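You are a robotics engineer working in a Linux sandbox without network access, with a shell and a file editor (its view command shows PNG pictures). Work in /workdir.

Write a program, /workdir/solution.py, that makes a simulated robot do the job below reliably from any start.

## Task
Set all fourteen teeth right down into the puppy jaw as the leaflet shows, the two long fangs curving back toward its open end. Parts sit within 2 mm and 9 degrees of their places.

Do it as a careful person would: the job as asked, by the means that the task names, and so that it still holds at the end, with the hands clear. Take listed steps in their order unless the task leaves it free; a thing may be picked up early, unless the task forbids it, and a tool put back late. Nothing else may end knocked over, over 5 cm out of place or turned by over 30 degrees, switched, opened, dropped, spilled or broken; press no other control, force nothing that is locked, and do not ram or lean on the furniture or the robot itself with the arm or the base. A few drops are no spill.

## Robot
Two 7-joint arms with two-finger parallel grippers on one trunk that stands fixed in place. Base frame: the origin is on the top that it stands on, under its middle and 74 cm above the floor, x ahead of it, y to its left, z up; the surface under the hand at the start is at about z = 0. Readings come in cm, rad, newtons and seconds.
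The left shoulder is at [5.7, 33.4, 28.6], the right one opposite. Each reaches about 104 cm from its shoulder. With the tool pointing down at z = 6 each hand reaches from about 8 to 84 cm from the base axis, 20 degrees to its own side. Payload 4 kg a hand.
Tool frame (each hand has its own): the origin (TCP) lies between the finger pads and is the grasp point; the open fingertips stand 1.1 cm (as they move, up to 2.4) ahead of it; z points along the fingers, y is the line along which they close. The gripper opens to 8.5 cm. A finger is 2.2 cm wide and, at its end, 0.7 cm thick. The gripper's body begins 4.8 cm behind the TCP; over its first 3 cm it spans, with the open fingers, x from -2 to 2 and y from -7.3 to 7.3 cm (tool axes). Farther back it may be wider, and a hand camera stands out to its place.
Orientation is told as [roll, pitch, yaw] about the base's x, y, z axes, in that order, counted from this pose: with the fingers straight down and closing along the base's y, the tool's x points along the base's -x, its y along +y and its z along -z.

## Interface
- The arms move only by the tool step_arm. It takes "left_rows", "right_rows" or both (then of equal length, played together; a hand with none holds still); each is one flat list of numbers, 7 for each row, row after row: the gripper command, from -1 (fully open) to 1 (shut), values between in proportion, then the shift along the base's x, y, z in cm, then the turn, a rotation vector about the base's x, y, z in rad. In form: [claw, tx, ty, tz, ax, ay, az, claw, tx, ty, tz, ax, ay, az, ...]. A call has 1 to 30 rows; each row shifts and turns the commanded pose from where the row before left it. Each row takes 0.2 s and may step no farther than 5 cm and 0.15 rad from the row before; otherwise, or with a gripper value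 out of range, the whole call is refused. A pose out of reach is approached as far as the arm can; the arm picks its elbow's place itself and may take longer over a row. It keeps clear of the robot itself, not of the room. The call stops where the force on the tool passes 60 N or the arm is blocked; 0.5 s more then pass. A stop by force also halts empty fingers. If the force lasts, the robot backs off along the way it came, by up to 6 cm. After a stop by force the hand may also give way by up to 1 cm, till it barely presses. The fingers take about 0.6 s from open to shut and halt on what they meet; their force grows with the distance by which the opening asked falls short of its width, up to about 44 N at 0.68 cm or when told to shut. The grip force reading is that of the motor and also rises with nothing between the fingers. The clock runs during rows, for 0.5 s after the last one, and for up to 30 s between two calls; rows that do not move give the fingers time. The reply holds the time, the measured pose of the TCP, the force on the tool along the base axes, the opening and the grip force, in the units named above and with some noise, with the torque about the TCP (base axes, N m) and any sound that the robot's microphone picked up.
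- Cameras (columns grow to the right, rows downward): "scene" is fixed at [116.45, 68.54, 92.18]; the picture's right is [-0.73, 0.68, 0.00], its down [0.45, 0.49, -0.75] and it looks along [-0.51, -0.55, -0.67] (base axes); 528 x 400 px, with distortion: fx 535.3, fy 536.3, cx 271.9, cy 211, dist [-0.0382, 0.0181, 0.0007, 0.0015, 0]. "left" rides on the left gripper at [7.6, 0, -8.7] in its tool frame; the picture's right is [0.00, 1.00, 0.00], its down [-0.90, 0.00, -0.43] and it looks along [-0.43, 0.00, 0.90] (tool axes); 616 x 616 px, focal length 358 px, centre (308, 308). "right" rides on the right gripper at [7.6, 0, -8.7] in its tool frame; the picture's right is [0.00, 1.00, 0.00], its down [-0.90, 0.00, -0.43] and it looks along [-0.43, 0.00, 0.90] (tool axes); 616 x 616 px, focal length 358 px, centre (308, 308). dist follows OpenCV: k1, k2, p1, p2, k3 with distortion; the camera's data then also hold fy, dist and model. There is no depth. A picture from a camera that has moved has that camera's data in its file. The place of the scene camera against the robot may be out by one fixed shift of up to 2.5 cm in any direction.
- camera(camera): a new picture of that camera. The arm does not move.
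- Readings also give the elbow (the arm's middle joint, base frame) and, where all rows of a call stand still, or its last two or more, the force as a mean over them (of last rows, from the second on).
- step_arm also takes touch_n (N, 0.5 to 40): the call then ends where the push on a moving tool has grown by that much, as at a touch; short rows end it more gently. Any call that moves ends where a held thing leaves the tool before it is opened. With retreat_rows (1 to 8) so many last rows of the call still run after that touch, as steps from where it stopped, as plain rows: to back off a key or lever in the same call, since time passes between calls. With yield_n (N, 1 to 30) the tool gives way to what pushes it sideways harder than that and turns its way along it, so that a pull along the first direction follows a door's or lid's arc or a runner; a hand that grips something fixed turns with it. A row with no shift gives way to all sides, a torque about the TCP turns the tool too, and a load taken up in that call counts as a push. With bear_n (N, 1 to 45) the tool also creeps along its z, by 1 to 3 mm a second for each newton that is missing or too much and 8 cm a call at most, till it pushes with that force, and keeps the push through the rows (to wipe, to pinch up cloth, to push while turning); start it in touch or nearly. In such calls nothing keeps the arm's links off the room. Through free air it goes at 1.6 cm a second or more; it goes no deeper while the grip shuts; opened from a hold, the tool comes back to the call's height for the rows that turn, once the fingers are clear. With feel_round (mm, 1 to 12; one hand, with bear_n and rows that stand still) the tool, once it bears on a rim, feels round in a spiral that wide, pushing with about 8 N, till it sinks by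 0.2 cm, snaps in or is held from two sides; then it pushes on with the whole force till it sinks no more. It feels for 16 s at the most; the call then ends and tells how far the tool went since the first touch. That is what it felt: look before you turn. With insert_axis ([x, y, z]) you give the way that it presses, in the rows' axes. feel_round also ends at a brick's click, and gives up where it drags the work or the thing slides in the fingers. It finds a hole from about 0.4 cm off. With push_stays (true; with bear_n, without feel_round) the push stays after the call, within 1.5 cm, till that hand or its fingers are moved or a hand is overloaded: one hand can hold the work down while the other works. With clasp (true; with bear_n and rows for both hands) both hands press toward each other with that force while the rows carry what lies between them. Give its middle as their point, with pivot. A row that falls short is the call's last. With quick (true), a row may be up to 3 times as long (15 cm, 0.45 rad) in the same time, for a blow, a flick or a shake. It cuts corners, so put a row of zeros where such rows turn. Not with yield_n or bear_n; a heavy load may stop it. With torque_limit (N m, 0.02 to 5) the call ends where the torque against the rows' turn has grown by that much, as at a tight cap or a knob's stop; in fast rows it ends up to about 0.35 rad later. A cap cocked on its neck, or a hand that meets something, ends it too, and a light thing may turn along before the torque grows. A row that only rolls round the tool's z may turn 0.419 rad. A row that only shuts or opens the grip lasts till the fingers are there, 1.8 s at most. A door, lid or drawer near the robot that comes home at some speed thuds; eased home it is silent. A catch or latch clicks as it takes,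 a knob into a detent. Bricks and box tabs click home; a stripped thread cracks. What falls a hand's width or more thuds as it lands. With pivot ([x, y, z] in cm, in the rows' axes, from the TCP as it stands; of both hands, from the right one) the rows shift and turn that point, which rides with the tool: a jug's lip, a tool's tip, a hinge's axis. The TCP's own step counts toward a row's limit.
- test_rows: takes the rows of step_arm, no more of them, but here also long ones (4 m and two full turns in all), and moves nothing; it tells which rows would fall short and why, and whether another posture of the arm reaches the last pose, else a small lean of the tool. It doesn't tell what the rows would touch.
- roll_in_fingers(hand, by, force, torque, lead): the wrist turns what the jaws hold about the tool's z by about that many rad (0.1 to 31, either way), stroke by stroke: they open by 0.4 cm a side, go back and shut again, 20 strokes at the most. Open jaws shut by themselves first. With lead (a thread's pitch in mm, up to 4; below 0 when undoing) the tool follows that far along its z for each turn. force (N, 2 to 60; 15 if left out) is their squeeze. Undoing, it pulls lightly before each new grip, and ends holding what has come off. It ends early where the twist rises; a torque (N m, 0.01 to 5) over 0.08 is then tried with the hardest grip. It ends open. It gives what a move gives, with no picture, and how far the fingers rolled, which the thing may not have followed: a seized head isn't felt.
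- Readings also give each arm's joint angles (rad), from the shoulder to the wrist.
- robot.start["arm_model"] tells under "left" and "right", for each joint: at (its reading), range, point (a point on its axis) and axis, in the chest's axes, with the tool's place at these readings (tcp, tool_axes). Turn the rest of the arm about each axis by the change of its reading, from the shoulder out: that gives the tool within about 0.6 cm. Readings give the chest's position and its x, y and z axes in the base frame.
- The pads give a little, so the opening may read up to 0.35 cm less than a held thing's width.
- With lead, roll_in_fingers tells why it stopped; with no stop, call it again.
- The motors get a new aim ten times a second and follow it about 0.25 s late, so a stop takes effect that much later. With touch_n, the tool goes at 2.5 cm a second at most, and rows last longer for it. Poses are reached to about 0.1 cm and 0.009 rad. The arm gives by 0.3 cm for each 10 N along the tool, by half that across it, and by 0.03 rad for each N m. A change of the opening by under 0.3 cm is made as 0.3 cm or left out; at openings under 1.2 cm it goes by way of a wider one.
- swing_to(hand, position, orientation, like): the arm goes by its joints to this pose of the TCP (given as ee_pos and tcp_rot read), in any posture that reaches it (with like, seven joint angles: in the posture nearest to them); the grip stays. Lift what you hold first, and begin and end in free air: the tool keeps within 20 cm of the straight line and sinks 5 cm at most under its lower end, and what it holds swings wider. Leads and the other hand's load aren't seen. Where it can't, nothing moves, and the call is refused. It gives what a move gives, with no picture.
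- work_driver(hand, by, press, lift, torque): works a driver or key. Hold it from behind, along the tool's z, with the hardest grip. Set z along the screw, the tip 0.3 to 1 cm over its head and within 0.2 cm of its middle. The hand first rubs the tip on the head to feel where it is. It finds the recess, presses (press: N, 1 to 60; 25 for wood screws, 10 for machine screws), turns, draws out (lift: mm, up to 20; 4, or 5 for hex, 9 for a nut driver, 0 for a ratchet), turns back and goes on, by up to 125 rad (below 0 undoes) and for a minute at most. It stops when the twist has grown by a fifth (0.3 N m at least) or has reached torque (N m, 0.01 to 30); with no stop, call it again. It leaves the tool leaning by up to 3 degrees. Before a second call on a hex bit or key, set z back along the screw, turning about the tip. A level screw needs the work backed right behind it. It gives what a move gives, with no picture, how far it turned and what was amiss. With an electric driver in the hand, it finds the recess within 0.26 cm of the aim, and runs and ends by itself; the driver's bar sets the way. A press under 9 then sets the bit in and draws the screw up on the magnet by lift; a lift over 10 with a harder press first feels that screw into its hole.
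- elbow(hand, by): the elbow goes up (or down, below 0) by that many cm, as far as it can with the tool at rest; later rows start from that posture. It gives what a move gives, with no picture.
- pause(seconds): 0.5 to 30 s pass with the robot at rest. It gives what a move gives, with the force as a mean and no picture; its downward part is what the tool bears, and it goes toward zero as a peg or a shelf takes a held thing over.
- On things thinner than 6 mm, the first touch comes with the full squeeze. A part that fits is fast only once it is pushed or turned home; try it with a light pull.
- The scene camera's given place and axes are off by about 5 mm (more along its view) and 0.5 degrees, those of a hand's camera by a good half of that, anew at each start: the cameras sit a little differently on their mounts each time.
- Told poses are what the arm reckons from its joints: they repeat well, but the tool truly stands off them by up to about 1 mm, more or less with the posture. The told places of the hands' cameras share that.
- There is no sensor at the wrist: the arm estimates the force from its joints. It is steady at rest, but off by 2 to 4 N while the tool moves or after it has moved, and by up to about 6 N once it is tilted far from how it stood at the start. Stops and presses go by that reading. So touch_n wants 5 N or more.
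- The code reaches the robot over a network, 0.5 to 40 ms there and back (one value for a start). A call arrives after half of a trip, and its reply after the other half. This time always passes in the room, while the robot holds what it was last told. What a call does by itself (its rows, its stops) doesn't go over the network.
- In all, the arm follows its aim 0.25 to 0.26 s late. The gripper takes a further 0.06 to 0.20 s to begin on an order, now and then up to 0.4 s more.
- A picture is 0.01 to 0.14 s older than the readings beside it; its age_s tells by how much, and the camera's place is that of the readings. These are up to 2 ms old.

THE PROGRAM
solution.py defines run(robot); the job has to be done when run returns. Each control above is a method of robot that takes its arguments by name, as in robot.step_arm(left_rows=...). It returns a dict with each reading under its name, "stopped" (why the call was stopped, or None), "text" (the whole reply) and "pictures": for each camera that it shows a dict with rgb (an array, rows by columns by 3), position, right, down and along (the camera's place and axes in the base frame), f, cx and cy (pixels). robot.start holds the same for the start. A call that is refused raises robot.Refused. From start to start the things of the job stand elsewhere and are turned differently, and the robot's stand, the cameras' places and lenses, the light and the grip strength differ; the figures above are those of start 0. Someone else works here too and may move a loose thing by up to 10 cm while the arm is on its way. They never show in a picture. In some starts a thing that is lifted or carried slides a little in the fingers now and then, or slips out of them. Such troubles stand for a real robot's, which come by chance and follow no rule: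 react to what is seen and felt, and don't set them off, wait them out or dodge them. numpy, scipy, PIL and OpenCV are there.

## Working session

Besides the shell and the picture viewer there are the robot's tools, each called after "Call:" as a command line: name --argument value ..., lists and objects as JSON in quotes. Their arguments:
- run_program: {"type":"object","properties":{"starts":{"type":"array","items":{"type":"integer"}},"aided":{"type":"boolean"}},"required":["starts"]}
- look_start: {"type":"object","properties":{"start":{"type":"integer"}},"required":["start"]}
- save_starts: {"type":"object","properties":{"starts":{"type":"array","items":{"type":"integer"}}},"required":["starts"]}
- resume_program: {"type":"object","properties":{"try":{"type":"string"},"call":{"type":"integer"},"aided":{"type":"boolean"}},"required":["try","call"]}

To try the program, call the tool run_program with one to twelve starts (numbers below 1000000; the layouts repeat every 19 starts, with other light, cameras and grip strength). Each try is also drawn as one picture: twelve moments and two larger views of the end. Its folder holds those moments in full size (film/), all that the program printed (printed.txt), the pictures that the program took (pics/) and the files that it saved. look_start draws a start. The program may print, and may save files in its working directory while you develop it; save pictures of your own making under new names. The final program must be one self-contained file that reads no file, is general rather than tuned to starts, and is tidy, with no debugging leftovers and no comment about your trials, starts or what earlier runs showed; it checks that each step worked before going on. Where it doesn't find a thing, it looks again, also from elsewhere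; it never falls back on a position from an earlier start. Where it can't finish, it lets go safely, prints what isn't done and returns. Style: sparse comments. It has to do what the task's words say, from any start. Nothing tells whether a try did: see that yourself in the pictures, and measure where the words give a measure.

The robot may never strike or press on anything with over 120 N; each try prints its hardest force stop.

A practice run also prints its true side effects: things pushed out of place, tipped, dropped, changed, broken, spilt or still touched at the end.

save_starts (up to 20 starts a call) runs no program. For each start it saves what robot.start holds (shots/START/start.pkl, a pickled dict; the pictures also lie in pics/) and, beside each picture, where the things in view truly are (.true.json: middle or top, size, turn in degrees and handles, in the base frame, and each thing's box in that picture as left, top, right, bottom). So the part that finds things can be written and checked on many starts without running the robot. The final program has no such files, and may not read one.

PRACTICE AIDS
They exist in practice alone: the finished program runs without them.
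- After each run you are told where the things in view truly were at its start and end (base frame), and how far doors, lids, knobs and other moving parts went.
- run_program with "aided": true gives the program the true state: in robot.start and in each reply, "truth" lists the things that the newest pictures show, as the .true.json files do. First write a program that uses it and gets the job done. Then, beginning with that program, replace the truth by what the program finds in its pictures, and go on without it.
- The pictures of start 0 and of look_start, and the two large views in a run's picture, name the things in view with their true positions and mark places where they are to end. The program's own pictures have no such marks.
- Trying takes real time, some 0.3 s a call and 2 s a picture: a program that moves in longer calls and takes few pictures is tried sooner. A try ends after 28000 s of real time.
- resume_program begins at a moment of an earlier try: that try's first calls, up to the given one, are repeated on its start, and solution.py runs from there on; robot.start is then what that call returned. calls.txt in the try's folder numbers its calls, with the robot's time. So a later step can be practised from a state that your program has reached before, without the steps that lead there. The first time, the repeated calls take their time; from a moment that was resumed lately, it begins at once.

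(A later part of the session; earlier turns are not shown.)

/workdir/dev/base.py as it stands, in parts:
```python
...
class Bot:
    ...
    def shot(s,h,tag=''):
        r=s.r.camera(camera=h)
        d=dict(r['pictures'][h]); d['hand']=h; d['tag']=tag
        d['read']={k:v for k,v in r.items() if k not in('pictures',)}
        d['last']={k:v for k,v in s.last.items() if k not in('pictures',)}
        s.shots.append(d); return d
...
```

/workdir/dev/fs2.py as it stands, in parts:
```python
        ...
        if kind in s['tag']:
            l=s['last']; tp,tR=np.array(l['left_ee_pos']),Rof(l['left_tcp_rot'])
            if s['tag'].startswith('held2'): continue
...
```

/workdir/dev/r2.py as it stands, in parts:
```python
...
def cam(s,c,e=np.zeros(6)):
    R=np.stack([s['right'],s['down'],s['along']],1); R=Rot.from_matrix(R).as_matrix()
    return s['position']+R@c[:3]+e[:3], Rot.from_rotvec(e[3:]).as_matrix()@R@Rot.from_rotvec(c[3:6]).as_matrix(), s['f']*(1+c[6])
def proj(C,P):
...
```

View /workdir/pics/m1.png

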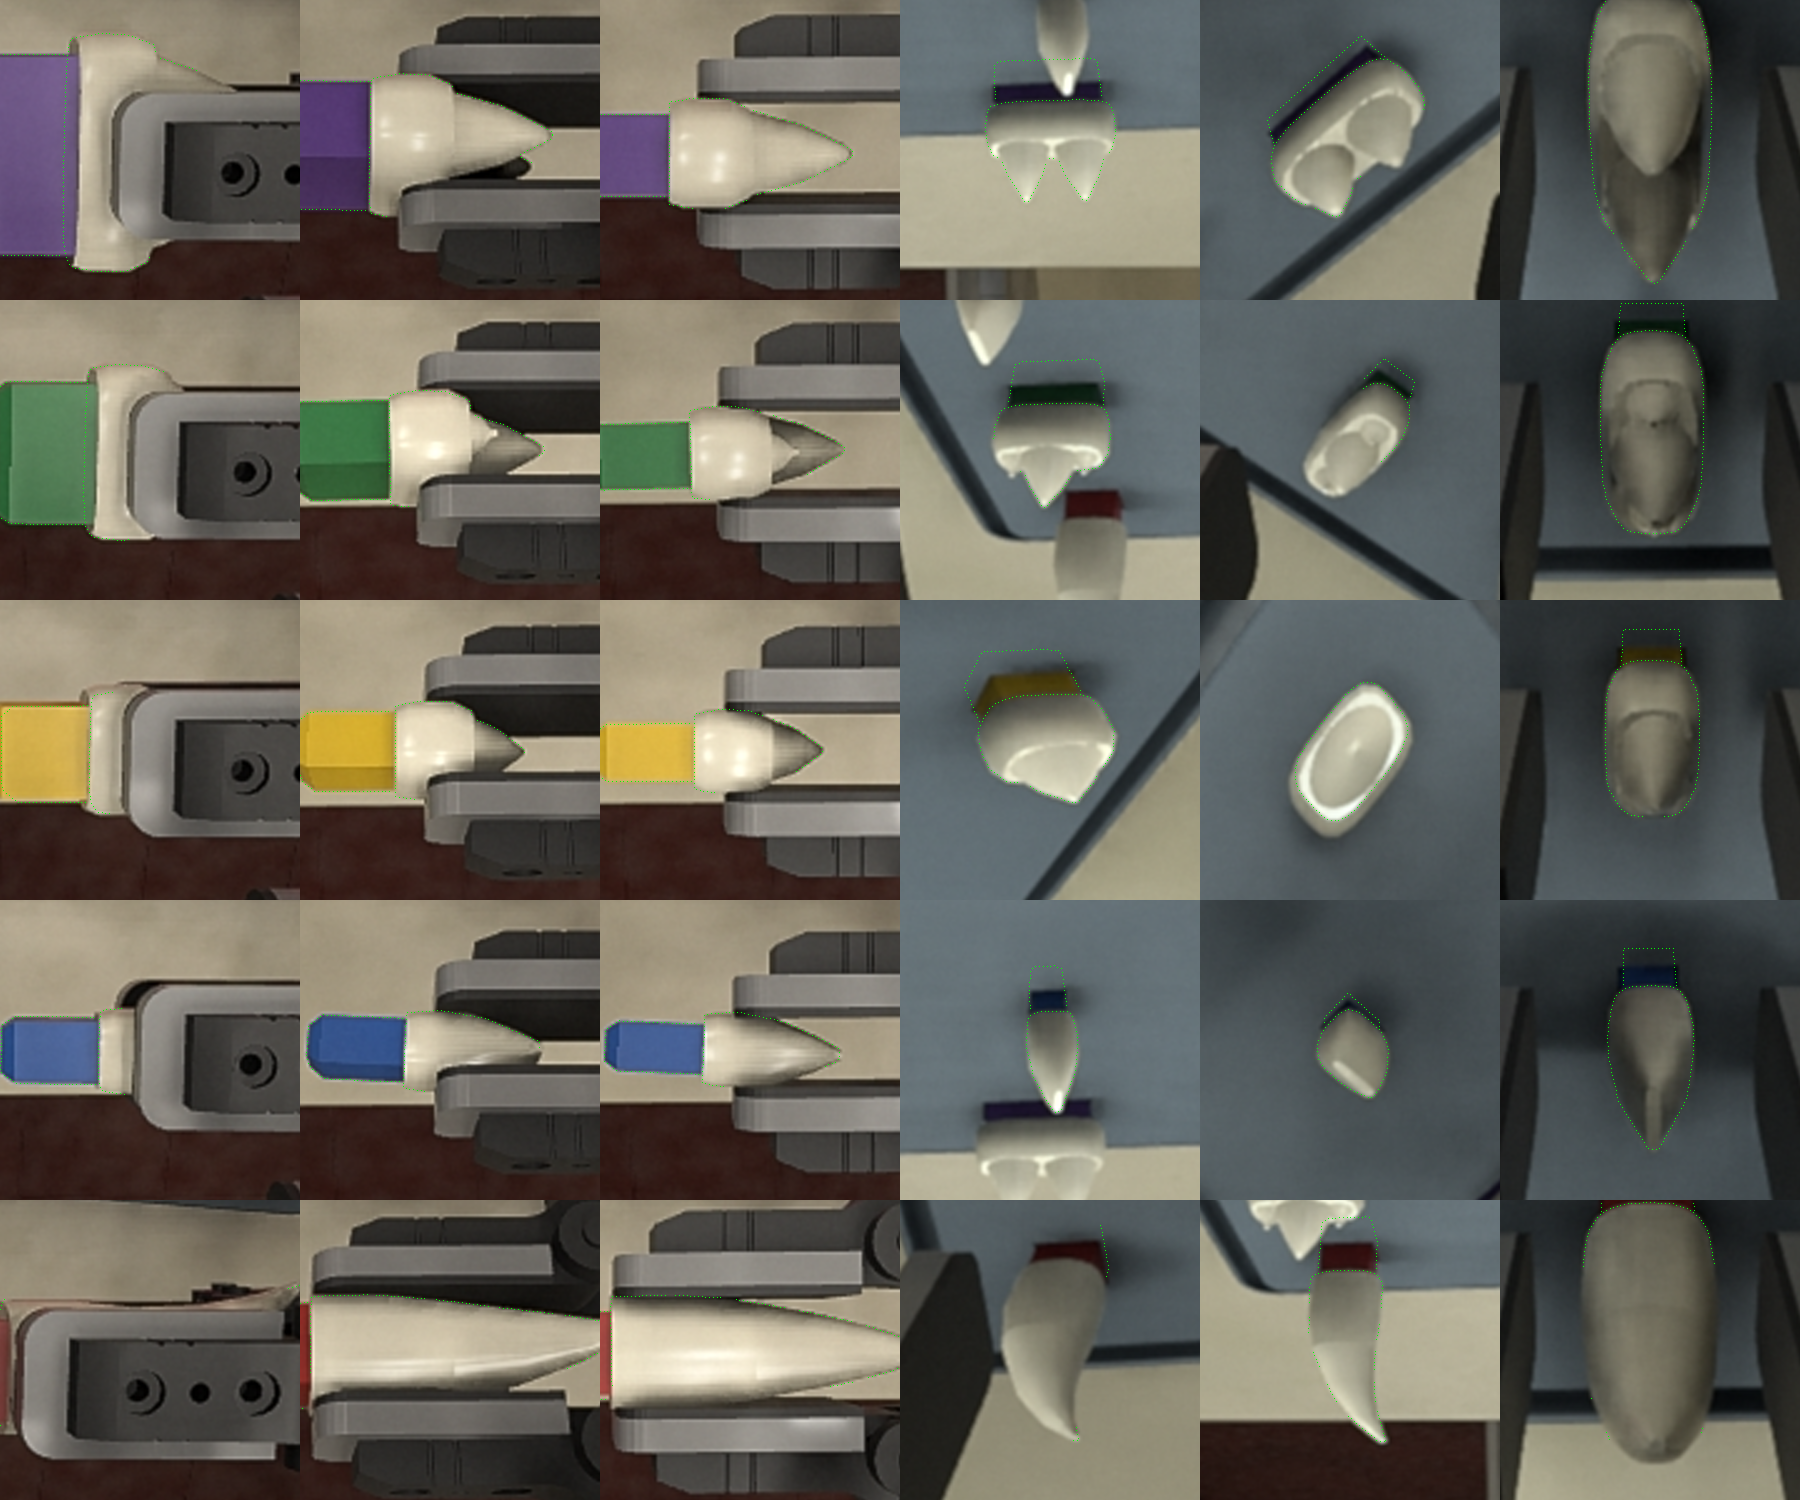

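```bash
cd /workdir; mkdir -p src; cat > src/a_shapes.py <<'EOF'
"""Set the fourteen teeth into the puppy jaw, in the order of the leaflet.

Lengths are in cm, poses are 4 x 4 matrices in the base frame.
"""
from dataclasses import dataclass
from functools import cached_property
from itertools import product

import cv2
import numpy as np
from scipy.optimize import least_squares
from scipy.spatial.transform import Rotation

# ---------------------------------------------------------------- geometry

X, Y, Z = np.eye(3)


def frame(at=(0, 0, 0), turn=(0, 0, 0)):
    pose = np.eye(4)
    pose[:3, :3] = cv2.Rodrigues(np.array(turn, float))[0]
    pose[:3, 3] = at
    return pose


def level(x, y, z, yaw):
    return frame((x, y, z), (0, 0, yaw))


def inverse(pose):
    result = np.eye(4)
    result[:3, :3] = pose[:3, :3].T
    result[:3, 3] = -pose[:3, 3] @ pose[:3, :3]
    return result


def apply(pose, points):
    return np.asarray(points, float) @ pose[:3, :3].T + pose[:3, 3]


def shifted(pose, by):
    return frame(by) @ pose


def turn_between(a, b):
    return Rotation.from_matrix(b[:3, :3] @ a[:3, :3].T).as_rotvec()


def heading(pose):
    return np.arctan2(pose[1, 0], pose[0, 0])


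def wrap(angle):
    return (angle + np.pi) % (2 * np.pi) - np.pi


def norm(v):
    return float(np.linalg.norm(v))


def gap(a, b):
    """Level distance between two poses."""
    return norm(a[:2, 3] - b[:2, 3])


def ramp(value, low, high):
    return np.clip((value - low) / (high - low), 0, 1)


# ---------------------------------------------------------------- the parts
# A tooth's origin is the tip of its root, z up, y toward the jaw's open end.


def section(z, half_x, half_y, power=2.0, y=0.0):
    angle = np.arange(24) * np.pi / 12
    c, s = np.cos(angle), np.sin(angle)
    return np.c_[half_x * np.sign(c) * abs(c) ** (2 / power),
                 y + half_y * np.sign(s) * abs(s) ** (2 / power), np.full(24, z)]


def rectangle(z, half_x, half_y):
    return np.array([[i * half_x, j * half_y, z] for i, j in ((1, 1), (-1, 1), (-1, -1), (1, -1))])


def cheek_crown(half_x, half_y, top, cusp_x, cusp_y, cusps):
    body = [section(z, half_x - less, half_y - less * 1.05, 3.6)
            for z, less in ((1.6, 0.064), (2.02, 0), (2.45, 0.017), (2.81, 0.145))]
    return [np.vstack(body)] + [
        np.vstack([section(2.81 + (top - 2.81) * t, cusp_x * s, cusp_y * s, y=y)
                   for t, s in ((0, 1), (0.5, 0.66), (1, 0.08))]) for y in cusps]


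def incisor_crown():
    return [np.vstack([section(*s, 3.4) for s in (
        (1.6, 0.632, 0.575), (2.16, 0.695, 0.625), (2.93, 0.71, 0.51), (3.8, 0.57, 0.125))])]


def fang_crown():
    rings = [section(z, half_x, half_y, 2.8, y) for z, y, half_x, half_y in (
        (2.02, 0, 0.925, 1.1), (3.0, 0, 0.94, 1.06), (3.96, 0, 0.87, 0.98),
        (4.93, 0.21, 0.68, 0.735), (5.89, 0.54, 0.45, 0.53), (6.84, 1.26, 0.05, 0.1))]
    return [np.vstack(pair) for pair in zip(rings, rings[1:])]


@dataclass(eq=False)
class Kind:
    name: str
    root: tuple        # half width, half length, height
    crown: list        # convex pieces
    hue: float         # of the root, degrees
    vivid: float       # the root's least saturation
    close_along: int   # the axis that the fingers close along
    width: float       # between the fingers
    two_way: bool      # the same after half a turn

    @cached_property
    def parts(self):
        a, b, height = self.root
        root = np.vstack([rectangle(0, a - 0.14, b - 0.14), rectangle(0.22, a, b), rectangle(height, a, b)])
        return [root] + self.crown

    @cached_property
    def points(self):
        return np.vstack(self.parts)

    @cached_property
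    def top(self):
        return self.points[:, 2].max()


LARGE = Kind("large cheek tooth", (0.6, 1.6, 1.6),
             cheek_crown(0.87, 1.955, 4.42, 0.685, 0.776, (-0.85, 0.85)), 272, 0.2, 0, 1.68, True)
MEDIUM = Kind("medium cheek tooth", (0.5, 1.12, 1.6),
              cheek_crown(0.76, 1.452, 4.12, 0.628, 0.72, (0,)), 130, 0.22, 0, 1.47, True)
SMALL = Kind("small cheek tooth", (0.45, 0.755, 1.6),
             cheek_crown(0.69, 1.05, 3.7, 0.553, 0.783, (0,)), 45, 0.45, 0, 1.36, True)
INCISOR = Kind("incisor", (0.495, 0.4, 1.6), incisor_crown(), 218, 0.38, 1, 1.19, True)
FANG = Kind("fang", (0.66, 0.8, 2.02), fang_crown(), 0, 0.5, 0, 1.85, False)
KINDS = (LARGE, MEDIUM, SMALL, INCISOR, FANG)

GUM_TOP = 4.4
RIM = 0.18
TRAY = (10.0, 12.0)
TRAY_TOP = 1.8
TRAY_FLOOR = 0.7


@dataclass(eq=False)
class Socket:
    kind: Kind
    x: float
    y: float

    @property
    def mouth(self):
        return np.array([self.x, self.y, 0.0])

    @property
    def seat(self):
        return frame((self.x, self.y, -self.kind.root[2]))


# The jaw's origin is in the plane of the gum's top, y toward its open end.
SOCKETS = [Socket(kind, side * x, y) for kind, x, y in (
    (LARGE, 6.8, 6.8), (MEDIUM, 6.1, 1.9), (SMALL, 5.5, -2.1), (INCISOR, 3.9, -9.2),
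    (INCISOR, 2.34, -9.75), (INCISOR, 0.78, -10.0), (FANG, 5.6, -6.7)) for side in (-1, 1)]
HALF_GUM = np.array([(2.5, -11.1), (5.65, -10.2), (7.4, -6.85), (7.0, -2.5), (8.75, 9.3), (8.2, 10.2),
                     (6.3, 10.2), (5.65, 9.4), (4.1, -2.3), (3.85, -6.85), (2.0, -8.35)])
GUM = np.vstack([HALF_GUM, HALF_GUM[::-1] * (-1, 1)])


@dataclass(eq=False)
class Tooth:
    kind: Kind
    pose: np.ndarray
    sunk: bool = True   # its root stands in a hole

    @property
    def points(self):
        return apply(self.pose, self.kind.points)

    @property
    def middle(self):
        return apply(self.pose, (0, 0, self.kind.top / 2))


# ---------------------------------------------------------------- the hand

DOWN = frame(turn=(0, np.pi, 0))
OPEN = 8.5


def tip_ahead(opening):
    """How far the fingertips stand ahead of the TCP."""
    return np.sqrt(5.5 ** 2 - (opening / 2 - 0.7) ** 2) - 3.1


def hand_boxes(opening, wider=0.0):
    """Fingers, knuckles and palm in the tool frame, as (low corner, high corner)."""
    tip, inner = tip_ahead(opening), opening / 2
    boxes = [((-2.2, -7.3, -12), (2.2, 7.3, -4.8))]
    for half, near, far, back, front in ((1.1, 0, 0.7, 4.8, 0), (0.8, 0.7, 1.6, 4.8, 0.7),
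                                         (1.9, 0.1, 3.2, 8.0, 4.2)):
        near, far = inner + near, inner + far + wider
        boxes += [((-half, near, tip - back), (half, far, tip - front)),
                  ((-half, -far, tip - back), (half, -near, tip - front))]
    return np.array(boxes)


EOF
cat > src/b_vision.py <<'EOF'
# ---------------------------------------------------------------- pictures


class View:
    """A picture with its camera; tool and opening are given for a hand's camera."""

    def __init__(self, picture, mount=np.eye(4), tool=None, opening=OPEN):
        self.rgb = np.ascontiguousarray(picture["rgb"][..., :3], np.float32)
        axes = np.stack([picture["right"], picture["down"], picture["along"]], axis=1)
        self.told = frame(picture["position"], Rotation.from_matrix(axes).as_rotvec())
        self.pose = self.told @ mount
        self.focal = np.array([picture["f"], picture.get("fy", picture["f"])])
        self.centre = np.array([picture["cx"], picture["cy"]]) - 0.5
        self.dist = picture.get("dist")
        self.tool, self.opening = tool, opening
        self.size = np.array(self.rgb.shape[1::-1])
        self.root_maps = {}

    @property
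    def eye(self):
        return self.pose[:3, 3]

    def project(self, points):
        local = (points - self.eye) @ self.pose[:3, :3]
        xy = local[..., :2] / np.maximum(local[..., 2:], 0.5)
        if self.dist is not None:
            r2 = np.minimum((xy ** 2).sum(-1, keepdims=True), 1.0)
            xy = xy * (1 + self.dist[0] * r2 + self.dist[1] * r2 ** 2)
        return self.centre + self.focal * xy

    def on_level(self, pixel, z):
        ray = self.pose[:3, :3] @ np.append((pixel - self.centre) / self.focal, 1)
        return self.eye + ray * (z - self.eye[2]) / min(ray[2], -1e-3)

    def shows(self, points, margin=3):
        """Which points are in the picture and not behind the camera's own hand."""
        pixels = self.project(points)
        shown = ((pixels > margin) & (pixels < self.size - 1 - margin)).all(-1)
        if self.tool is not None:
            back = inverse(self.tool)
            eye = apply(back, self.eye)
            rays = apply(back, points) - eye
            rays[abs(rays) < 1e-6] = 1e-6
            for low, high in hand_boxes(self.opening) + np.array([[-0.1, 0, -0.1], [0.1, 0, 0.1]]):
                a, b = (low - eye) / rays, (high - eye) / rays
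                enter, leave = np.minimum(a, b).max(-1), np.maximum(a, b).min(-1)
                shown &= (enter > leave) | (enter > 1)
        return shown

    @cached_property
    def gradients(self):
        smooth = cv2.GaussianBlur(np.sqrt(self.rgb + 8), (0, 0), 0.8)
        return np.gradient(smooth, axis=1), np.gradient(smooth, axis=0)

    @cached_property
    def hsv(self):
        return cv2.cvtColor(cv2.GaussianBlur(self.rgb, (0, 0), 0.8), cv2.COLOR_RGB2HSV)

    @cached_property
    def ivory(self):
        smooth = cv2.GaussianBlur(self.rgb, (0, 0), 0.8) + 4
        red, green, blue = np.moveaxis(smooth, -1, 0)
        return (ramp(red / blue, 0.9, 1.0) * ramp(red / green, 1.4, 1.25)
                * ramp(self.hsv[..., 1], 0.55, 0.42) * ramp(green, 40, 80))

    @cached_property
    def pink(self):
        red, green, blue = np.moveaxis(self.rgb, -1, 0)
        return ramp(red - green - 1.5 * np.maximum(green - blue, 0), 8, 60) * ramp(red, 70, 130)

    @cached_property
    def slate(self):
        red, green, blue = np.moveaxis(cv2.GaussianBlur(self.rgb, (0, 0), 1.0) + 4, -1, 0)
        return ramp(blue / red, 0.9, 1.04) * ramp(self.hsv[..., 1], 0.62, 0.5) * ramp(green, 190, 150)

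    def root_colour(self, kind):
        if kind not in self.root_maps:
            hue, saturation, value = np.moveaxis(self.hsv, -1, 0)
            off = abs((hue - kind.hue + 180) % 360 - 180)
            self.root_maps[kind] = (ramp(off, 34, 18) * ramp(saturation, kind.vivid, kind.vivid + 0.15)
                                    * ramp(value, 15, 35))
        return self.root_maps[kind]


def sample(image, pixels, how=cv2.INTER_LINEAR):
    pixels = np.asarray(pixels, np.float32)
    return cv2.remap(image, pixels[..., 0], pixels[..., 1], how, borderMode=cv2.BORDER_REPLICATE)


def peak_offset(before, at, after):
    return 0.5 * (before - after) / np.minimum(before - 2 * at + after, -1e-6)


def paint(view, kind, pose, mask, corner=(0, 0), parts=slice(None)):
    for part in kind.parts[parts]:
        pixels = np.clip(view.project(apply(pose, part)) - corner, -2000, 2000)
        cv2.fillConvexPoly(mask, cv2.convexHull(np.round(pixels * 16).astype(np.int32)), 1, shift=4)
    return mask


def covered_by(view, teeth):
    mask = np.zeros(view.rgb.shape[:2], np.uint8)
    for tooth in teeth:
        paint(view, tooth.kind, tooth.pose, mask, parts=slice(int(tooth.sunk), None))
    return cv2.dilate(mask, np.ones((5, 5), np.uint8))


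# ---------------------------------------------------------------- fitting poses


@dataclass
class Marks:
    """Points of a thing, each seen on a line through a pixel."""
    view: View
    points: np.ndarray
    pixels: np.ndarray
    normals: np.ndarray
    spread: float

    def misses(self, pose):
        return ((self.view.project(apply(pose, self.points)) - self.pixels) * self.normals).sum(-1)


def solve_pose(prior, play, about, marks, start=None):
    """The pose that fits the marks; play is its spread about prior, in the axes of about."""
    play = np.array(play, float)
    local = inverse(about) @ prior

    def pose_at(x):
        return about @ frame(x[:3] * play[:3], x[3:] * play[3:]) @ local

    def misses(x):
        pose = pose_at(x)
        return np.concatenate([m.misses(pose) for m in marks])

    x = np.zeros(6)
    if start is not None:
        step = inverse(about) @ start @ inverse(local)
        x = np.r_[step[:3, 3], turn_between(np.eye(4), step)] / play
    spread = np.concatenate([np.full(len(m.points), m.spread) for m in marks])
    for tolerance in (3.0, 1.5, 0.8, 0.6, 0.6):
        miss = misses(x)
        slope = np.stack([(misses(x + d) - miss) / 1e-3 for d in np.eye(6) * 1e-3], axis=1)
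        weighted = slope.T / (spread ** 2 * (1 + (miss / tolerance) ** 2))
        x = x - np.linalg.solve(weighted @ slope + np.eye(6), weighted @ miss + x)
    return pose_at(x)


def outline(view, tooth, covered=None, spacing=1.5):
    """The tooth's visible outline: its points, pixels, outward normals, and which are of the root."""
    kind = tooth.kind
    from_above = apply(inverse(tooth.pose), view.eye)[2] > kind.root[2]
    hulls = []
    for index in range(int(tooth.sunk), len(kind.parts)):
        pixels = view.project(apply(tooth.pose, kind.parts[index]))
        order = cv2.convexHull(pixels.astype(np.float32), returnPoints=False)[:, 0]
        corners = pixels[order]
        sides = np.roll(corners, -1, axis=0) - corners
        lengths = np.maximum(np.linalg.norm(sides, axis=1), 1e-6)
        normals = sides[:, ::-1] * (1, -1) / lengths[:, None]
        hulls.append((index, kind.parts[index][order], corners, normals, lengths))
    rows = []
    for index, points, corners, normals, lengths in hulls:
        along = np.r_[0, np.cumsum(lengths)]
        at = np.arange(0.5, min(along[-1], 900), spacing)
        side = np.searchsorted(along, at) - 1
        part = ((at - along[side]) / lengths[side])[:, None]
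        points = points[side] * (1 - part) + np.roll(points, -1, axis=0)[side] * part
        pixels = view.project(apply(tooth.pose, points))
        keep = np.ones(len(at), bool)
        for other, _, other_corners, other_normals, _ in hulls:
            in_front = other == 0 if from_above else index == 0
            if other != index and not in_front:
                keep &= (pixels @ other_normals.T - (other_corners * other_normals).sum(1)).max(1) > 0.8
        rows.append(np.c_[points, pixels, normals[side], np.full(len(at), index == 0)][keep])
    rows = np.vstack(rows)
    keep = view.shows(apply(tooth.pose, rows[:, :3]), margin=8)
    if covered is not None and len(rows):
        keep &= sample(covered, rows[None, :, 3:5], cv2.INTER_NEAREST)[0] == 0
    rows = rows[keep]
    return rows[:, :3], rows[:, 3:5], rows[:, 5:7], rows[:, 7] > 0


def edge_strength(view, pixels, normals):
    across, down = (sample(g, pixels) for g in view.gradients)
    return np.linalg.norm(across * normals[:, None, :1] + down * normals[:, None, 1:], axis=-1)


def colour_inside(view, kind, pixels, normals, of_root):
    inside = pixels - 2.2 * normals[:, None]
    return np.where(of_root[:, None], sample(view.root_colour(kind), inside), sample(view.ivory, inside))


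def outline_marks(view, tooth, reach, covered=None):
    """Marks on the edges within reach pixels of the outline, and the outline's length."""
    points, pixels, normals, of_root = outline(view, tooth, covered)
    if not len(points):
        return Marks(view, points, pixels, normals, 1.0), 0
    steps = np.arange(-reach - 1.5, reach + 1.51, 0.25)
    line = pixels[:, None] + steps[:, None] * normals[:, None]
    profile = sample(view.rgb, line, cv2.INTER_CUBIC)
    edge = np.linalg.norm(profile[:, 6:] - profile[:, :-6], axis=-1)
    steps, line = steps[3:-3], line[:, 3:-3]
    peaks = (edge[:, 1:-1] >= edge[:, :-2]) & (edge[:, 1:-1] > edge[:, 2:]) & (edge[:, 1:-1] > 10)
    merit = (np.sqrt(edge) * np.exp(-0.5 * (steps / reach) ** 2)
             * (0.3 + colour_inside(view, tooth.kind, line, normals, of_root)))[:, 1:-1] * peaks
    row, best = np.arange(len(points)), merit.argmax(1) + 1
    offset = steps[best] + 0.25 * peak_offset(*(edge[row, best + i] for i in (-1, 0, 1)))
    found = peaks.any(1)
    return Marks(view, points[found], (pixels + offset[:, None] * normals)[found], normals[found], 1.0), len(row)


def agreement(view, tooth, covered=None):
    """The share of the outline that lies on an edge; None where too little of it shows."""
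    marks, length = outline_marks(view, tooth, 2, covered)
    return (abs(marks.misses(tooth.pose)) < 0.9).sum() / length if length >= 15 else None


def best_shift(view, tooth, radius, covered=None):
    """The shift in the picture that lays the outline best on the tooth, with its merit."""
    _, pixels, normals, of_root = outline(view, tooth, covered, spacing=3)
    if len(pixels) < 8:
        return np.zeros(2), 0.0
    steps = np.linspace(-radius, radius, 2 * int(np.ceil(radius / 1.5)) + 1)
    shifts = np.array(list(product(steps, steps)))
    moved = pixels[:, None] + shifts
    edge = edge_strength(view, moved, normals)
    merit = (edge / (edge + 0.3) * (0.25 + 0.75 * colour_inside(view, tooth.kind, moved, normals, of_root)))
    merit = merit.mean(0)
    return shifts[merit.argmax()], float(merit.max())


def slid_on_level(view, tooth, shift):
    middle = tooth.middle
    there = view.on_level(view.project(middle) + shift, middle[2])
    return Tooth(tooth.kind, shifted(tooth.pose, there - middle), tooth.sunk)


def fit_tooth(views, tooth, play, about=None, prior=None, reaches=(3, 2, 1.5)):
    prior = tooth.pose if prior is None else prior
    about = frame(tooth.middle) if about is None else about
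    for reach in reaches:
        marks = [outline_marks(view, tooth, reach)[0] for view in views]
        tooth = Tooth(tooth.kind, solve_pose(prior, play, about, marks, tooth.pose), tooth.sunk)
    return tooth


# ---------------------------------------------------------------- jaw and trays


def plan_grid(half_x, half_y, cell):
    nx, ny = int(half_x / cell), int(half_y / cell)
    return np.stack(np.meshgrid(np.arange(-nx, nx + 1), np.arange(-ny, ny + 1)), -1) * cell


def match_plan(views, feature, z, stencil, middle, radius, cell, yaws, away_from=()):
    """Lay a stencil (a function of x, y) on the pictures' plan at height z: best pose and its merit."""
    grid = plan_grid(radius + 17, radius + 17, cell) + middle[:2]
    points = np.dstack([grid, np.full(grid.shape[:2], z)])
    total, count = np.zeros((2, *grid.shape[:2]), np.float32)
    for view in views:
        shown = view.shows(points)
        total += shown * (2 * sample(getattr(view, feature), view.project(points)) - 1)
        count += shown
    plan = total / np.maximum(count, 1)
    local = plan_grid(17, 17, cell)
    edge = len(local) // 2
    places = grid[edge:-edge, edge:-edge]
    allowed = np.ones(places.shape[:2], bool)
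    for pose in away_from:
        allowed &= np.linalg.norm(places - pose[:2, 3], axis=-1) > 16
    best, best_merit = None, -np.inf
    for yaw in yaws:
        weights = stencil(local @ level(0, 0, 0, yaw)[:2, :2]).astype(np.float32)
        weights /= 2 * np.where(weights > 0, weights[weights > 0].sum(), -weights[weights < 0].sum())
        merit = np.where(allowed, cv2.matchTemplate(plan, weights, cv2.TM_CCORR), -1)
        if merit.max() > best_merit:
            best_merit = float(merit.max())
            best = level(*places[np.unravel_index(merit.argmax(), merit.shape)], z, yaw)
    return best, best_merit


def draw_gum():
    gum = np.zeros((360, 360), np.uint8)
    cv2.fillPoly(gum, [np.round((GUM + 18) * 160).astype(np.int32)], 1, shift=4)
    x, y = np.meshgrid(np.arange(360) / 10 - 18, np.arange(360) / 10 - 18)
    outside = cv2.distanceTransform(1 - gum, cv2.DIST_L2, 5) / 10
    tongue = (x / 3.2) ** 2 + ((y - 1.8) / 8) ** 2 < 1
    weights = gum - 1.0 * ((outside > 0.2) & (outside < 2.5) & ~tongue)
    for socket in SOCKETS:
        half_x, half_y, _ = socket.kind.root
        weights[(abs(x - socket.x) < half_x + RIM) & (abs(y - socket.y) < half_y + RIM)] = -2
    return weights.astype(np.float32)


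GUM_WEIGHTS = draw_gum()


def gum_stencil(xy):
    return sample(GUM_WEIGHTS, (xy + 18) * 10)


def jaw_stencil(xy):
    radius = np.hypot(xy[..., 0] / 8.5, xy[..., 1] / 10.5)
    return 1.0 * (radius < 1) - ((radius > 1.3) & (radius < 1.6))


def tray_stencil(xy):
    outside = (abs(xy) - TRAY).max(-1)
    return ramp(-outside, 0, 0.4) - ramp(outside, 0, 0.4) * (outside < 2)


WORK_MIDDLE = np.array([50.0, 0.0])


def spot_jaw(views):
    pose, merit = match_plan(views, "pink", 3.0, jaw_stencil, WORK_MIDDLE, 55, 0.6,
                             np.radians(np.arange(0, 180, 20)))
    return pose if merit > 0.4 else None


def spot_tray(views, away_from, middle=WORK_MIDDLE, radius=65):
    pose, merit = match_plan(views, "slate", 1.5, tray_stencil, middle, radius, 0.6,
                             np.radians(np.arange(0, 180, 6)), away_from)
    if merit < 0.5:
        return None
    return match_plan(views, "slate", 1.5, tray_stencil, pose[:2, 3], 1.5, 0.2,
                      heading(pose) + np.radians(np.arange(-5, 5.1, 1)))[0]


def outline_jaw(view, near, radius):
    """The jaw's pose from the shape of its gum, to a few millimetres."""
    pose, merit = match_plan([view], "pink", GUM_TOP, gum_stencil, near, radius, 0.3,
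                             np.radians(np.arange(0, 360, 5)))
    pose, merit = match_plan([view], "pink", GUM_TOP, gum_stencil, pose[:2, 3], 1, 0.12,
                             heading(pose) + np.radians(np.arange(-4, 4.1, 0.8)))
    return pose if merit > 0.3 else None


def rim_marks(view, jaw, sockets, reach, covered=None):
    """Marks on the middles of the open sockets, found by the two edges of their rims."""
    cell, found = 0.02, []
    for socket in sockets:
        half = np.array(socket.kind.root[:2]) + 0.017
        local = plan_grid(*(half + RIM + 0.12), cell)
        steps = int(reach / cell)
        grid = plan_grid(*(local[-1, -1] + (steps + 0.5) * cell), cell)
        border = apply(jaw, section(0, *(half + RIM + 0.05), 8) + socket.mouth)
        if not view.shows(border, margin=8).all():
            continue
        if covered is not None and sample(covered, view.project(border)[None], cv2.INTER_NEAREST).any():
            continue
        points = apply(jaw, np.dstack([grid, np.zeros(grid.shape[:2])]) + socket.mouth)
        patch = cv2.GaussianBlur(sample(view.rgb, view.project(points), cv2.INTER_CUBIC), (0, 0), 1)
        merit = 0
        for axis in (0, 1):
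            edge = np.sqrt(np.linalg.norm(np.gradient(patch, axis=1 - axis), axis=2))
            lines = sum(np.exp(-0.5 * ((abs(local[..., axis]) - half[axis] - out) / 0.03) ** 2)
                        * (abs(local[..., 1 - axis]) < half[1 - axis] + out) for out in (0, RIM))
            merit = merit + cv2.matchTemplate(edge, (lines / lines.sum()).astype(np.float32), cv2.TM_CCORR)
        i, j = np.unravel_index(merit.argmax(), merit.shape)
        if min(i, j) > 0 and max(i, j) < 2 * steps and merit[i, j] > 3.0:
            shift = np.array([j + peak_offset(*merit[i, j - 1:j + 2]) - steps,
                              i + peak_offset(*merit[i - 1:i + 2, j]) - steps, 0]) * cell
            found.append(np.r_[socket.mouth, view.project(apply(jaw, socket.mouth + shift))])
    found = np.repeat(np.reshape(found, (-1, 5)), 2, axis=0)
    return Marks(view, found[:, :3], found[:, 3:], np.tile(np.eye(2), (len(found) // 2, 1)), 0.15)


def fit_mount(marks, jaw):
    """The camera's error on its mount and the jaw's pose, from rims seen from several sides."""
    def unpack(x):
        return (frame(x[:3] * 0.3, x[3:6] * 0.005),
                level(*(jaw[:2, 3] + x[6:8] * 3), GUM_TOP + x[8] * 0.04, heading(jaw) + x[9] * 0.3))

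    def misses(x):
        mount, pose = unpack(x)
        for m, sway in zip(marks, x[10:].reshape(-1, 6)):
            m.view.pose = shifted(m.view.told @ mount @ frame(turn=sway[3:] * 4e-4), sway[:3] * 0.02)
        return np.concatenate([m.misses(pose) / m.spread for m in marks] + [x])

    fit = least_squares(misses, np.zeros(10 + 6 * len(marks)), loss="soft_l1", f_scale=2.0, max_nfev=40)
    seen = misses(fit.x)[:-len(fit.x)]
    sound = np.mean(abs(seen) < 3) > 0.8 and abs(fit.x).max() < 5
    return unpack(fit.x) if sound else None


# ---------------------------------------------------------------- teeth on a tray


def crown_blobs(view, tray):
    """The bright blobs on a tray: a picture of labels and each blob's middle."""
    area = np.zeros(view.rgb.shape[:2], np.uint8)
    corners = view.project(apply(tray, rectangle(0.3, TRAY[0] - 1, TRAY[1] - 1)))
    cv2.fillConvexPoly(area, np.clip(corners, -3000, 3000).astype(np.int32), 1)
    smooth = np.log(cv2.GaussianBlur(view.rgb, (0, 0), 0.8) + 8)
    warmth = 2.0 * smooth[..., 0] - 1.3 * smooth[..., 2]
    ground = cv2.medianBlur(np.clip(warmth * 50, 0, 255).astype(np.uint8), 75) / 50
    ground = np.minimum(ground, np.median(warmth[area > 0]) + 0.15) if area.any() else ground
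    bright = (warmth - ground > 0.36) & (view.ivory > 0.2) & (area > 0)
    bright = cv2.morphologyEx(bright.astype(np.uint8), cv2.MORPH_OPEN, np.ones((3, 3), np.uint8))
    count, labels, stats, middles = cv2.connectedComponentsWithStats(bright)
    return [middles[i] for i in range(1, count) if stats[i, cv2.CC_STAT_AREA] > 50]


STANDING_PLAY = (0.5, 0.5, 0.03, 0.01, 0.01, 0.02)


def teeth_on_tray(views, tray):
    """Tell each standing tooth by the kind and turn whose outline fits in all views."""
    teeth = []
    for view in views:
        for pixel in crown_blobs(view, tray):
            if any(covered_by(view, teeth)[int(pixel[1]), int(pixel[0])] for _ in teeth[:1]):
                continue
            guesses = []
            for kind in KINDS:
                for flip in (0,) if kind.two_way else (0, np.pi):
                    height = 0.6 * kind.root[2] + 0.4 * kind.top
                    x, y, _ = view.on_level(pixel, TRAY_FLOOR + height)
                    tooth = Tooth(kind, level(x, y, TRAY_FLOOR, heading(tray) + flip))
                    tooth = slid_on_level(view, tooth, best_shift(view, tooth, 9)[0])
                    tooth = fit_tooth(views, tooth, STANDING_PLAY, reaches=(3, 2))
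                    shares = [s for s in (agreement(v, tooth) for v in views) if s is not None]
                    guesses.append((np.mean(shares) if shares else 0, tooth))
            share, tooth = max(guesses, key=lambda guess: guess[0])
            if share > 0.6 and all(gap(tooth.pose, other.pose) > 2 for other in teeth):
                teeth.append(tooth)
    return teeth


EOF
cat > dev/t1.py <<'EOF'
import pickle,json,time,sys
exec(open('src/a_shapes.py').read()+open('src/b_vision.py').read())
np.set_printoptions(precision=2,suppress=True,linewidth=150)
def truth(s):
    T={}
    for c in ['scene','left','right']:
        for t in json.load(open(f'shots/{s}/pics/000_{c}.true.json'))['things']: T[(t['name'],tuple(t['centre']))]=t
    return list(T.values())
def tool_of(r,h): return frame(r[h+'_ee_pos'],Rotation.from_euler('xyz',r[h+'_tcp_rot']).as_rotvec())@DOWN
if __name__=='__main__':
  mp=match_plan; ms=[]
  def match_plan(*a,**k):
    r=mp(*a,**k); ms.append(round(r[1],2)); return r
  for s in map(int,sys.argv[1:]):
    st=pickle.load(open(f'shots/{s}/start.pkl','rb')); T=truth(s); t0=time.time(); ms.clear()
    sc=View(st['pictures']['scene']); J=[t for t in T if t['name']=='puppy jaw'][0]
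    j=spot_jaw([sc]); a=spot_tray([sc],[j]); b=spot_tray([sc],[j,a]) if a is not None else None; c=spot_tray([sc],[x for x in(j,a,b) if x is not None])
    L=[t for t in T if 'large' in t['name']]
    out=f"{s} jaw {j[:2,3]-J['centre'][:2]} third {c is not None} {ms} "
    for tr in (a,b):
        if tr is None: out+=' NOTRAY'; continue
        l=min(L,key=lambda t:norm(tr[:2,3]-t['centre'][:2])); out+=f" {norm(tr[:2,3]-l['centre'][:2]):.1f}/{(np.degrees(heading(tr))-l['yaw']+90)%180-90:.0f}"
    for h in('left','right'):
        v=View(st['pictures'][h],tool=tool_of(st,h)); ms.clear()
        q=outline_jaw(v,j[:2,3],8)
        out+=f" | {ms[-1]} "+('none' if q is None else f"{norm(q[:2,3]-J['centre'][:2]):.1f}/{np.degrees(wrap(heading(q)-np.radians(J['yaw']))):.0f} r{len(rim_marks(v,q,SOCKETS,.4).points)//2}")
        for tr in (a,b):
            if tr is not None and v.shows(apply(tr,rectangle(0,6,7.5))).all():
                tr=spot_tray([v],[j],tr[:2,3],6)
                if tr is None: out+=' LOST'; continue
                te=teeth_on_tray([v],tr); ok=0
                for t in te:
                    n=min([x for x in T if 'tooth' in x['name']],key=lambda x:norm(t.pose[:2,3]-x['centre'][:2]))
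                    ok+=n['name'][:3]==t.kind.name[:3].replace('fan','can') and (t.kind.two_way or abs(wrap(heading(t.pose)-np.radians(n['yaw'])))<.3)
                out+=f' T{ok}/{len(te)}'
    print(out,f'{time.time()-t0:.1f}s')
EOF
python3 dev/t1.py $(seq 0 18)
```

```text
0 jaw [ 1.8 -0.9] third True [0.72, 0.85, 0.86, 0.8, 0.82, 0.64, 0.64]  6.5/2 1.9/1 | 0.71 0.3/0 r8 T4/7 | 0.72 0.5/1 r11 T7/7 1.7s
1 jaw [0.9 0.6] third True [0.73, 0.85, 0.85, 0.82, 0.82, 0.63, 0.64]  5.5/0 1.7/0 | 0.69 0.7/-0 r11 T7/7 | 0.67 0.5/1 r12 T7/7 1.5s
2 jaw [ 0.2 -1.5] third True [0.73, 0.73, 0.74, 0.73, 0.75, 0.62, 0.6]  1.7/2 6.8/0 | 0.76 0.1/0 r14 T7/7 | 0.74 0.5/1 r14 T6/7 1.6s
3 jaw [ 0.3 -1.5] third True [0.65, 0.85, 0.85, 0.84, 0.86, 0.59, 0.58]  0.4/0 6.3/-1 | 0.76 0.0/-0 r11 T7/7 | 0.55 0.1/1 r11 T5/7 1.5s
4 jaw [-0.2  3.3] third False [0.71, 0.83, 0.86, 0.81, 0.82, 0.27]  2.5/0 2.9/0 | 0.24 none T7/7 | 0.69 0.4/1 r14 T7/7 1.6s
5 jaw [ 0.1 -0.1] third True [0.68, 0.76, 0.77, 0.72, 0.74, 0.54, 0.55]  0.8/1 5.1/0 | 0.58 0.2/-0 r5 | 0.24 none T7/7 1.1s
6 jaw [-1.9  2.4] third False [0.56, 0.76, 0.78, 0.72, 0.74, 0.15]  1.5/0 4.7/0 | 0.52 0.1/1 r6 | 0.73 0.2/1 r12 T7/7 1.4s
7 jaw [1.5 0.9] third True [0.65, 0.77, 0.78, 0.72, 0.72, 0.66, 0.65]  1.4/1 5.5/0 | 0.8 0.1/0 r13 T7/7 | 0.65 0.4/0 r9 T7/7 1.6s
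8 jaw [ 0.8 -0.9] third True [0.7, 0.85, 0.86, 0.85, 0.85, 0.64, 0.64]  7.2/1 0.8/0 | 0.47 0.3/-0 r10 T6/7 | 0.85 0.4/1 r14 T5/7 1.6s
9 jaw [0.1 1.7] third False [0.63, 0.85, 0.86, 0.82, 0.83, 0.3]  5.8/0 1.1/0 | 0.45 0.3/0 r9 T7/7 | 0.82 0.1/1 r12 T7/7 1.6s
10 jaw [-0.4  0.9] third False [0.65, 0.87, 0.87, 0.84, 0.87, 0.26]  5.9/0 1.3/0 | 0.62 0.2/0 r10 T6/7 | 0.78 0.3/0 r11 T7/7 1.5s
11 jaw [-2.7  2.2] third False [0.61, 0.86, 0.87, 0.82, 0.83, 0.15]  3.8/-1 3.0/0 | 0.39 0.4/-0 r7 T6/7 | 0.8 0.2/-0 r14 T7/7 1.7s
12 jaw [1.2 0.2] third True [0.76, 0.76, 0.76, 0.75, 0.74, 0.5, 0.51]  5.9/-1 0.4/-1 | 0.62 0.2/-1 r11 T6/7 | 0.58 0.5/1 r12 T6/7 1.5s
13 jaw [-0.1  3.2] third False [0.65, 0.86, 0.87, 0.82, 0.84, 0.21]  2.4/0 3.0/0 | 0.51 0.4/0 r12 T7/7 | 0.81 0.3/1 r11 T7/7 1.7s
14 jaw [-1.1  3.1] third False [0.63, 0.89, 0.89, 0.83, 0.85, 0.42]  2.4/-1 4.3/-1 | 0.67 0.2/0 r13 T6/7 | 0.87 0.5/1 r14 T7/7 1.5s
15 jaw [ 2.1 -0.5] third True [0.69, 0.83, 0.83, 0.82, 0.83, 0.64, 0.62]  1.6/0 5.9/0 | 0.58 0.7/-0 r11 T7/7 | 0.48 0.5/2 r9 T7/7 1.7s
16 jaw [1.  1.3] third False [0.69, 0.87, 0.88, 0.82, 0.82, 0.25]  0.3/-1 5.5/1 | 0.74 0.1/-1 r14 T7/7 | 0.65 0.1/0 r12 T6/7 1.5s
17 jaw [-0.1 -1.5] third False [0.7, 0.84, 0.85, 0.8, 0.81, 0.24]  1.1/0 7.2/0 | 0.69 0.8/-0 r14 T7/7 | 0.44 0.5/1 r11 T6/7 1.7s
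18 jaw [-0.7 -0.7] third False [0.65, 0.66, 0.66, 0.33, 0.33]  36.6/82 NOTRAY | 0.87 0.3/-0 r14 | 0.78 0.6/1 r13 0.7s
```

Call:
save_starts --starts '[19,20,21,22,23,24,25,26,27,28,29,30,31,32,33,34,35,36,37,38]'

```text
shots/19: start.pkl, pics/000_scene.true.json, pics/000_right.true.json, pics/000_left.true.json
shots/20: start.pkl, pics/000_scene.true.json, pics/000_right.true.json, pics/000_left.true.json
shots/21: start.pkl, pics/000_scene.true.json, pics/000_right.true.json, pics/000_left.true.json
shots/22: start.pkl, pics/000_scene.true.json, pics/000_right.true.json, pics/000_left.true.json
shots/23: start.pkl, pics/000_scene.true.json, pics/000_right.true.json, pics/000_left.true.json
shots/24: start.pkl, pics/000_scene.true.json, pics/000_right.true.json, pics/000_left.true.json
shots/25: start.pkl, pics/000_scene.true.json, pics/000_right.true.json, pics/000_left.true.json
shots/26: start.pkl, pics/000_scene.true.json, pics/000_right.true.json, pics/000_left.true.json
shots/27: start.pkl, pics/000_scene.true.json, pics/000_right.true.json, pics/000_left.true.json
shots/28: start.pkl, pics/000_scene.true.json, pics/000_right.true.json, pics/000_left.true.json
shots/29: start.pkl, pics/000_scene.true.json, pics/000_right.true.json, pics/000_left.true.json
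shots/30: start.pkl, pics/000_scene.true.json, pics/000_right.true.json, pics/000_left.true.json
shots/31: start.pkl, pics/000_scene.true.json, pics/000_right.true.json, pics/000_left.true.json
shots/32: start.pkl, pics/000_scene.true.json, pics/000_right.true.json, pics/000_left.true.json
shots/33: start.pkl, pics/000_scene.true.json, pics/000_right.true.json, pics/000_left.true.json
shots/34: start.pkl, pics/000_scene.true.json, pics/000_right.true.json, pics/000_left.true.json
shots/35: start.pkl, pics/000_scene.true.json, pics/000_right.true.json, pics/000_left.true.json
shots/36: start.pkl, pics/000_scene.true.json, pics/000_right.true.json, pics/000_left.true.json
shots/37: start.pkl, pics/000_scene.true.json, pics/000_right.true.json, pics/000_left.true.json
shots/38: start.pkl, pics/000_scene.true.json, pics/000_right.true.json, pics/000_left.true.json
```

Call:
save_starts --starts '[39,40,41,42,43,44,45,46,47,48,49,50,51,52,53,54,55,56,57,58]'

```text
shots/39: start.pkl, pics/000_scene.true.json, pics/000_right.true.json, pics/000_left.true.json
shots/40: start.pkl, pics/000_scene.true.json, pics/000_right.true.json, pics/000_left.true.json
shots/41: start.pkl, pics/000_scene.true.json, pics/000_right.true.json, pics/000_left.true.json
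shots/42: start.pkl, pics/000_scene.true.json, pics/000_right.true.json, pics/000_left.true.json
shots/43: start.pkl, pics/000_scene.true.json, pics/000_right.true.json, pics/000_left.true.json
shots/44: start.pkl, pics/000_scene.true.json, pics/000_right.true.json, pics/000_left.true.json
shots/45: start.pkl, pics/000_scene.true.json, pics/000_right.true.json, pics/000_left.true.json
shots/46: start.pkl, pics/000_scene.true.json, pics/000_right.true.json, pics/000_left.true.json
shots/47: start.pkl, pics/000_scene.true.json, pics/000_right.true.json, pics/000_left.true.json
shots/48: start.pkl, pics/000_scene.true.json, pics/000_right.true.json, pics/000_left.true.json
shots/49: start.pkl, pics/000_scene.true.json, pics/000_right.true.json, pics/000_left.true.json
shots/50: start.pkl, pics/000_scene.true.json, pics/000_right.true.json, pics/000_left.true.json
shots/51: start.pkl, pics/000_scene.true.json, pics/000_right.true.json, pics/000_left.true.json
shots/52: start.pkl, pics/000_scene.true.json, pics/000_right.true.json, pics/000_left.true.json
shots/53: start.pkl, pics/000_scene.true.json, pics/000_right.true.json, pics/000_left.true.json
shots/54: start.pkl, pics/000_scene.true.json, pics/000_right.true.json, pics/000_left.true.json
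shots/55: start.pkl, pics/000_scene.true.json, pics/000_right.true.json, pics/000_left.true.json
shots/56: start.pkl, pics/000_scene.true.json, pics/000_right.true.json, pics/000_left.true.json
shots/57: start.pkl, pics/000_scene.true.json, pics/000_right.true.json, pics/000_left.true.json
shots/58: start.pkl, pics/000_scene.true.json, pics/000_right.true.json, pics/000_left.true.json
```

```bash
cd /workdir; cat > dev/t2.py <<'EOF'
exec(open('dev/t1.py').read().split("if __name__")[0])
rows={}
for s in range(59):
    st=pickle.load(open(f'shots/{s}/start.pkl','rb')); T=truth(s); J=[t for t in T if t['name']=='puppy jaw'][0]
    j=level(*J['centre'][:2],4.4,np.radians(J['yaw']))
    if s in(19,24,25,30,38): print(s,J['centre'],J['yaw'],[(t['centre'][:2],t['yaw']) for t in T if 'large' in t['name']])
    for c in('scene','left','right'):
        v=View(st['pictures'][c],tool=None if c=='scene' else tool_of(st,c))
        def col(P):
            P=P[v.shows(P)]
            return np.median(sample(v.rgb,v.project(P)[None])[0],0) if len(P)>3 else None
        tr=np.vstack([apply(level(*t['centre'][:2],1.8,np.radians(t['yaw'])),[(x,y,0) for x in(-3,-2.5,-8.5) for y in(-3.7,3.7,0)]) for t in T if 'large' in t['name']])
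        gum=apply(j,[(a*x,y,0) for a in(-1,1) for x,y in((6.4,4.1),(5.8,-.3),(5.5,-4.4),(7.2,9.4),(5,-8.8))])
        g=v.rgb.reshape(-1,3); b=g[(g[:,1]>np.percentile(g[:,1],75))&(g[:,0]<1.35*g[:,1])]; tb=np.median(b,0)
        for n,x in(('tray',col(tr)),('gum',col(gum)),('bright',tb)):
            if x is not None:
                rows.setdefault((c=='scene',n),[]).append([x[1],x[0]/x[1],x[2]/x[1],x[2]/x[0],x[2]/x[0]/(tb[2]/tb[0]),x[1]/tb[1]])
for k,r in rows.items(): print(k,'G R/G B/G B/R rel relG\n',np.percentile(r,[0,5,50,95,100],axis=0))
EOF
python3 dev/t2.py
```

```text
19 [48.8, 6.3, 2.2] 85.0 [([45.8, -18.8], 92.0), ([48.4, 36.8], 93.0)]
24 [60.7, 27.1, 2.2] 46.0 [([42.6, 8.5], 35.0), ([81.6, 46.5], 42.0)]
25 [38.8, 4.2, 2.2] -24.0 [([57.7, -14.5], 140.0), ([16.5, 27.0], 135.0)]
30 [53.9, 6.2, 2.2] -84.0 [([48.3, -17.7], 95.0), ([46.4, 39.4], 109.0)]
38 [48.8, 6.3, 2.2] 85.0 [([45.8, -18.8], 92.0), ([48.4, 36.8], 93.0)]
(True, 'tray') G R/G B/G B/R rel relG
 [[ 88.25   0.86   0.93   0.9    1.21   0.55]
 [ 92.83   0.91   0.96   0.93   1.27   0.57]
 [115.66   0.96   1.01   1.05   1.36   0.64]
 [137.08   1.02   1.1    1.19   1.41   0.69]
 [143.71   1.05   1.11   1.27   1.43   0.7 ]]
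(True, 'gum') G R/G B/G B/R rel relG
 [[ 36.84   1.35   0.9    0.43   0.56   0.22]
 [ 44.56   1.46   0.94   0.47   0.61   0.26]
 [129.82   1.66   1.01   0.61   0.77   0.74]
 [169.76   2.19   1.09   0.7    0.91   0.85]
 [185.59   2.38   1.18   0.73   0.98   0.97]]
(True, 'bright') G R/G B/G B/R rel relG
 [[133.     1.01   0.79   0.68   1.     1.  ]
 [157.7    1.04   0.81   0.72   1.     1.  ]
 [184.     1.09   0.84   0.78   1.     1.  ]
 [212.3    1.14   0.9    0.85   1.     1.  ]
 [226.     1.17   0.92   0.88   1.     1.  ]]
(False, 'tray') G R/G B/G B/R rel relG
 [[ 72.78   0.84   0.92   0.81   1.28   0.58]
 [ 87.82   0.91   0.97   0.98   1.34   0.58]
 [107.16   0.95   1.02   1.08   1.38   0.64]
 [140.89   1.     1.09   1.17   1.42   0.69]
 [154.21   1.14   1.13   1.3    1.45   0.72]]
(False, 'gum') G R/G B/G B/R rel relG
 [[ 88.98   1.24   0.93   0.44   0.69   0.69]
 [103.11   1.41   0.97   0.53   0.72   0.71]
 [133.45   1.71   1.04   0.61   0.77   0.79]
 [178.12   1.91   1.11   0.73   0.94   0.91]
 [205.7    2.18   1.14   0.8    1.08   0.96]]
(False, 'bright') G R/G B/G B/R rel relG
 [[118.     0.98   0.76   0.61   1.     1.  ]
 [142.     1.04   0.8    0.69   1.     1.  ]
 [168.     1.09   0.84   0.77   1.     1.  ]
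 [214.15   1.14   0.89   0.86   1.     1.  ]
 [226.     1.25   0.92   0.92   1.     1.  ]]
```

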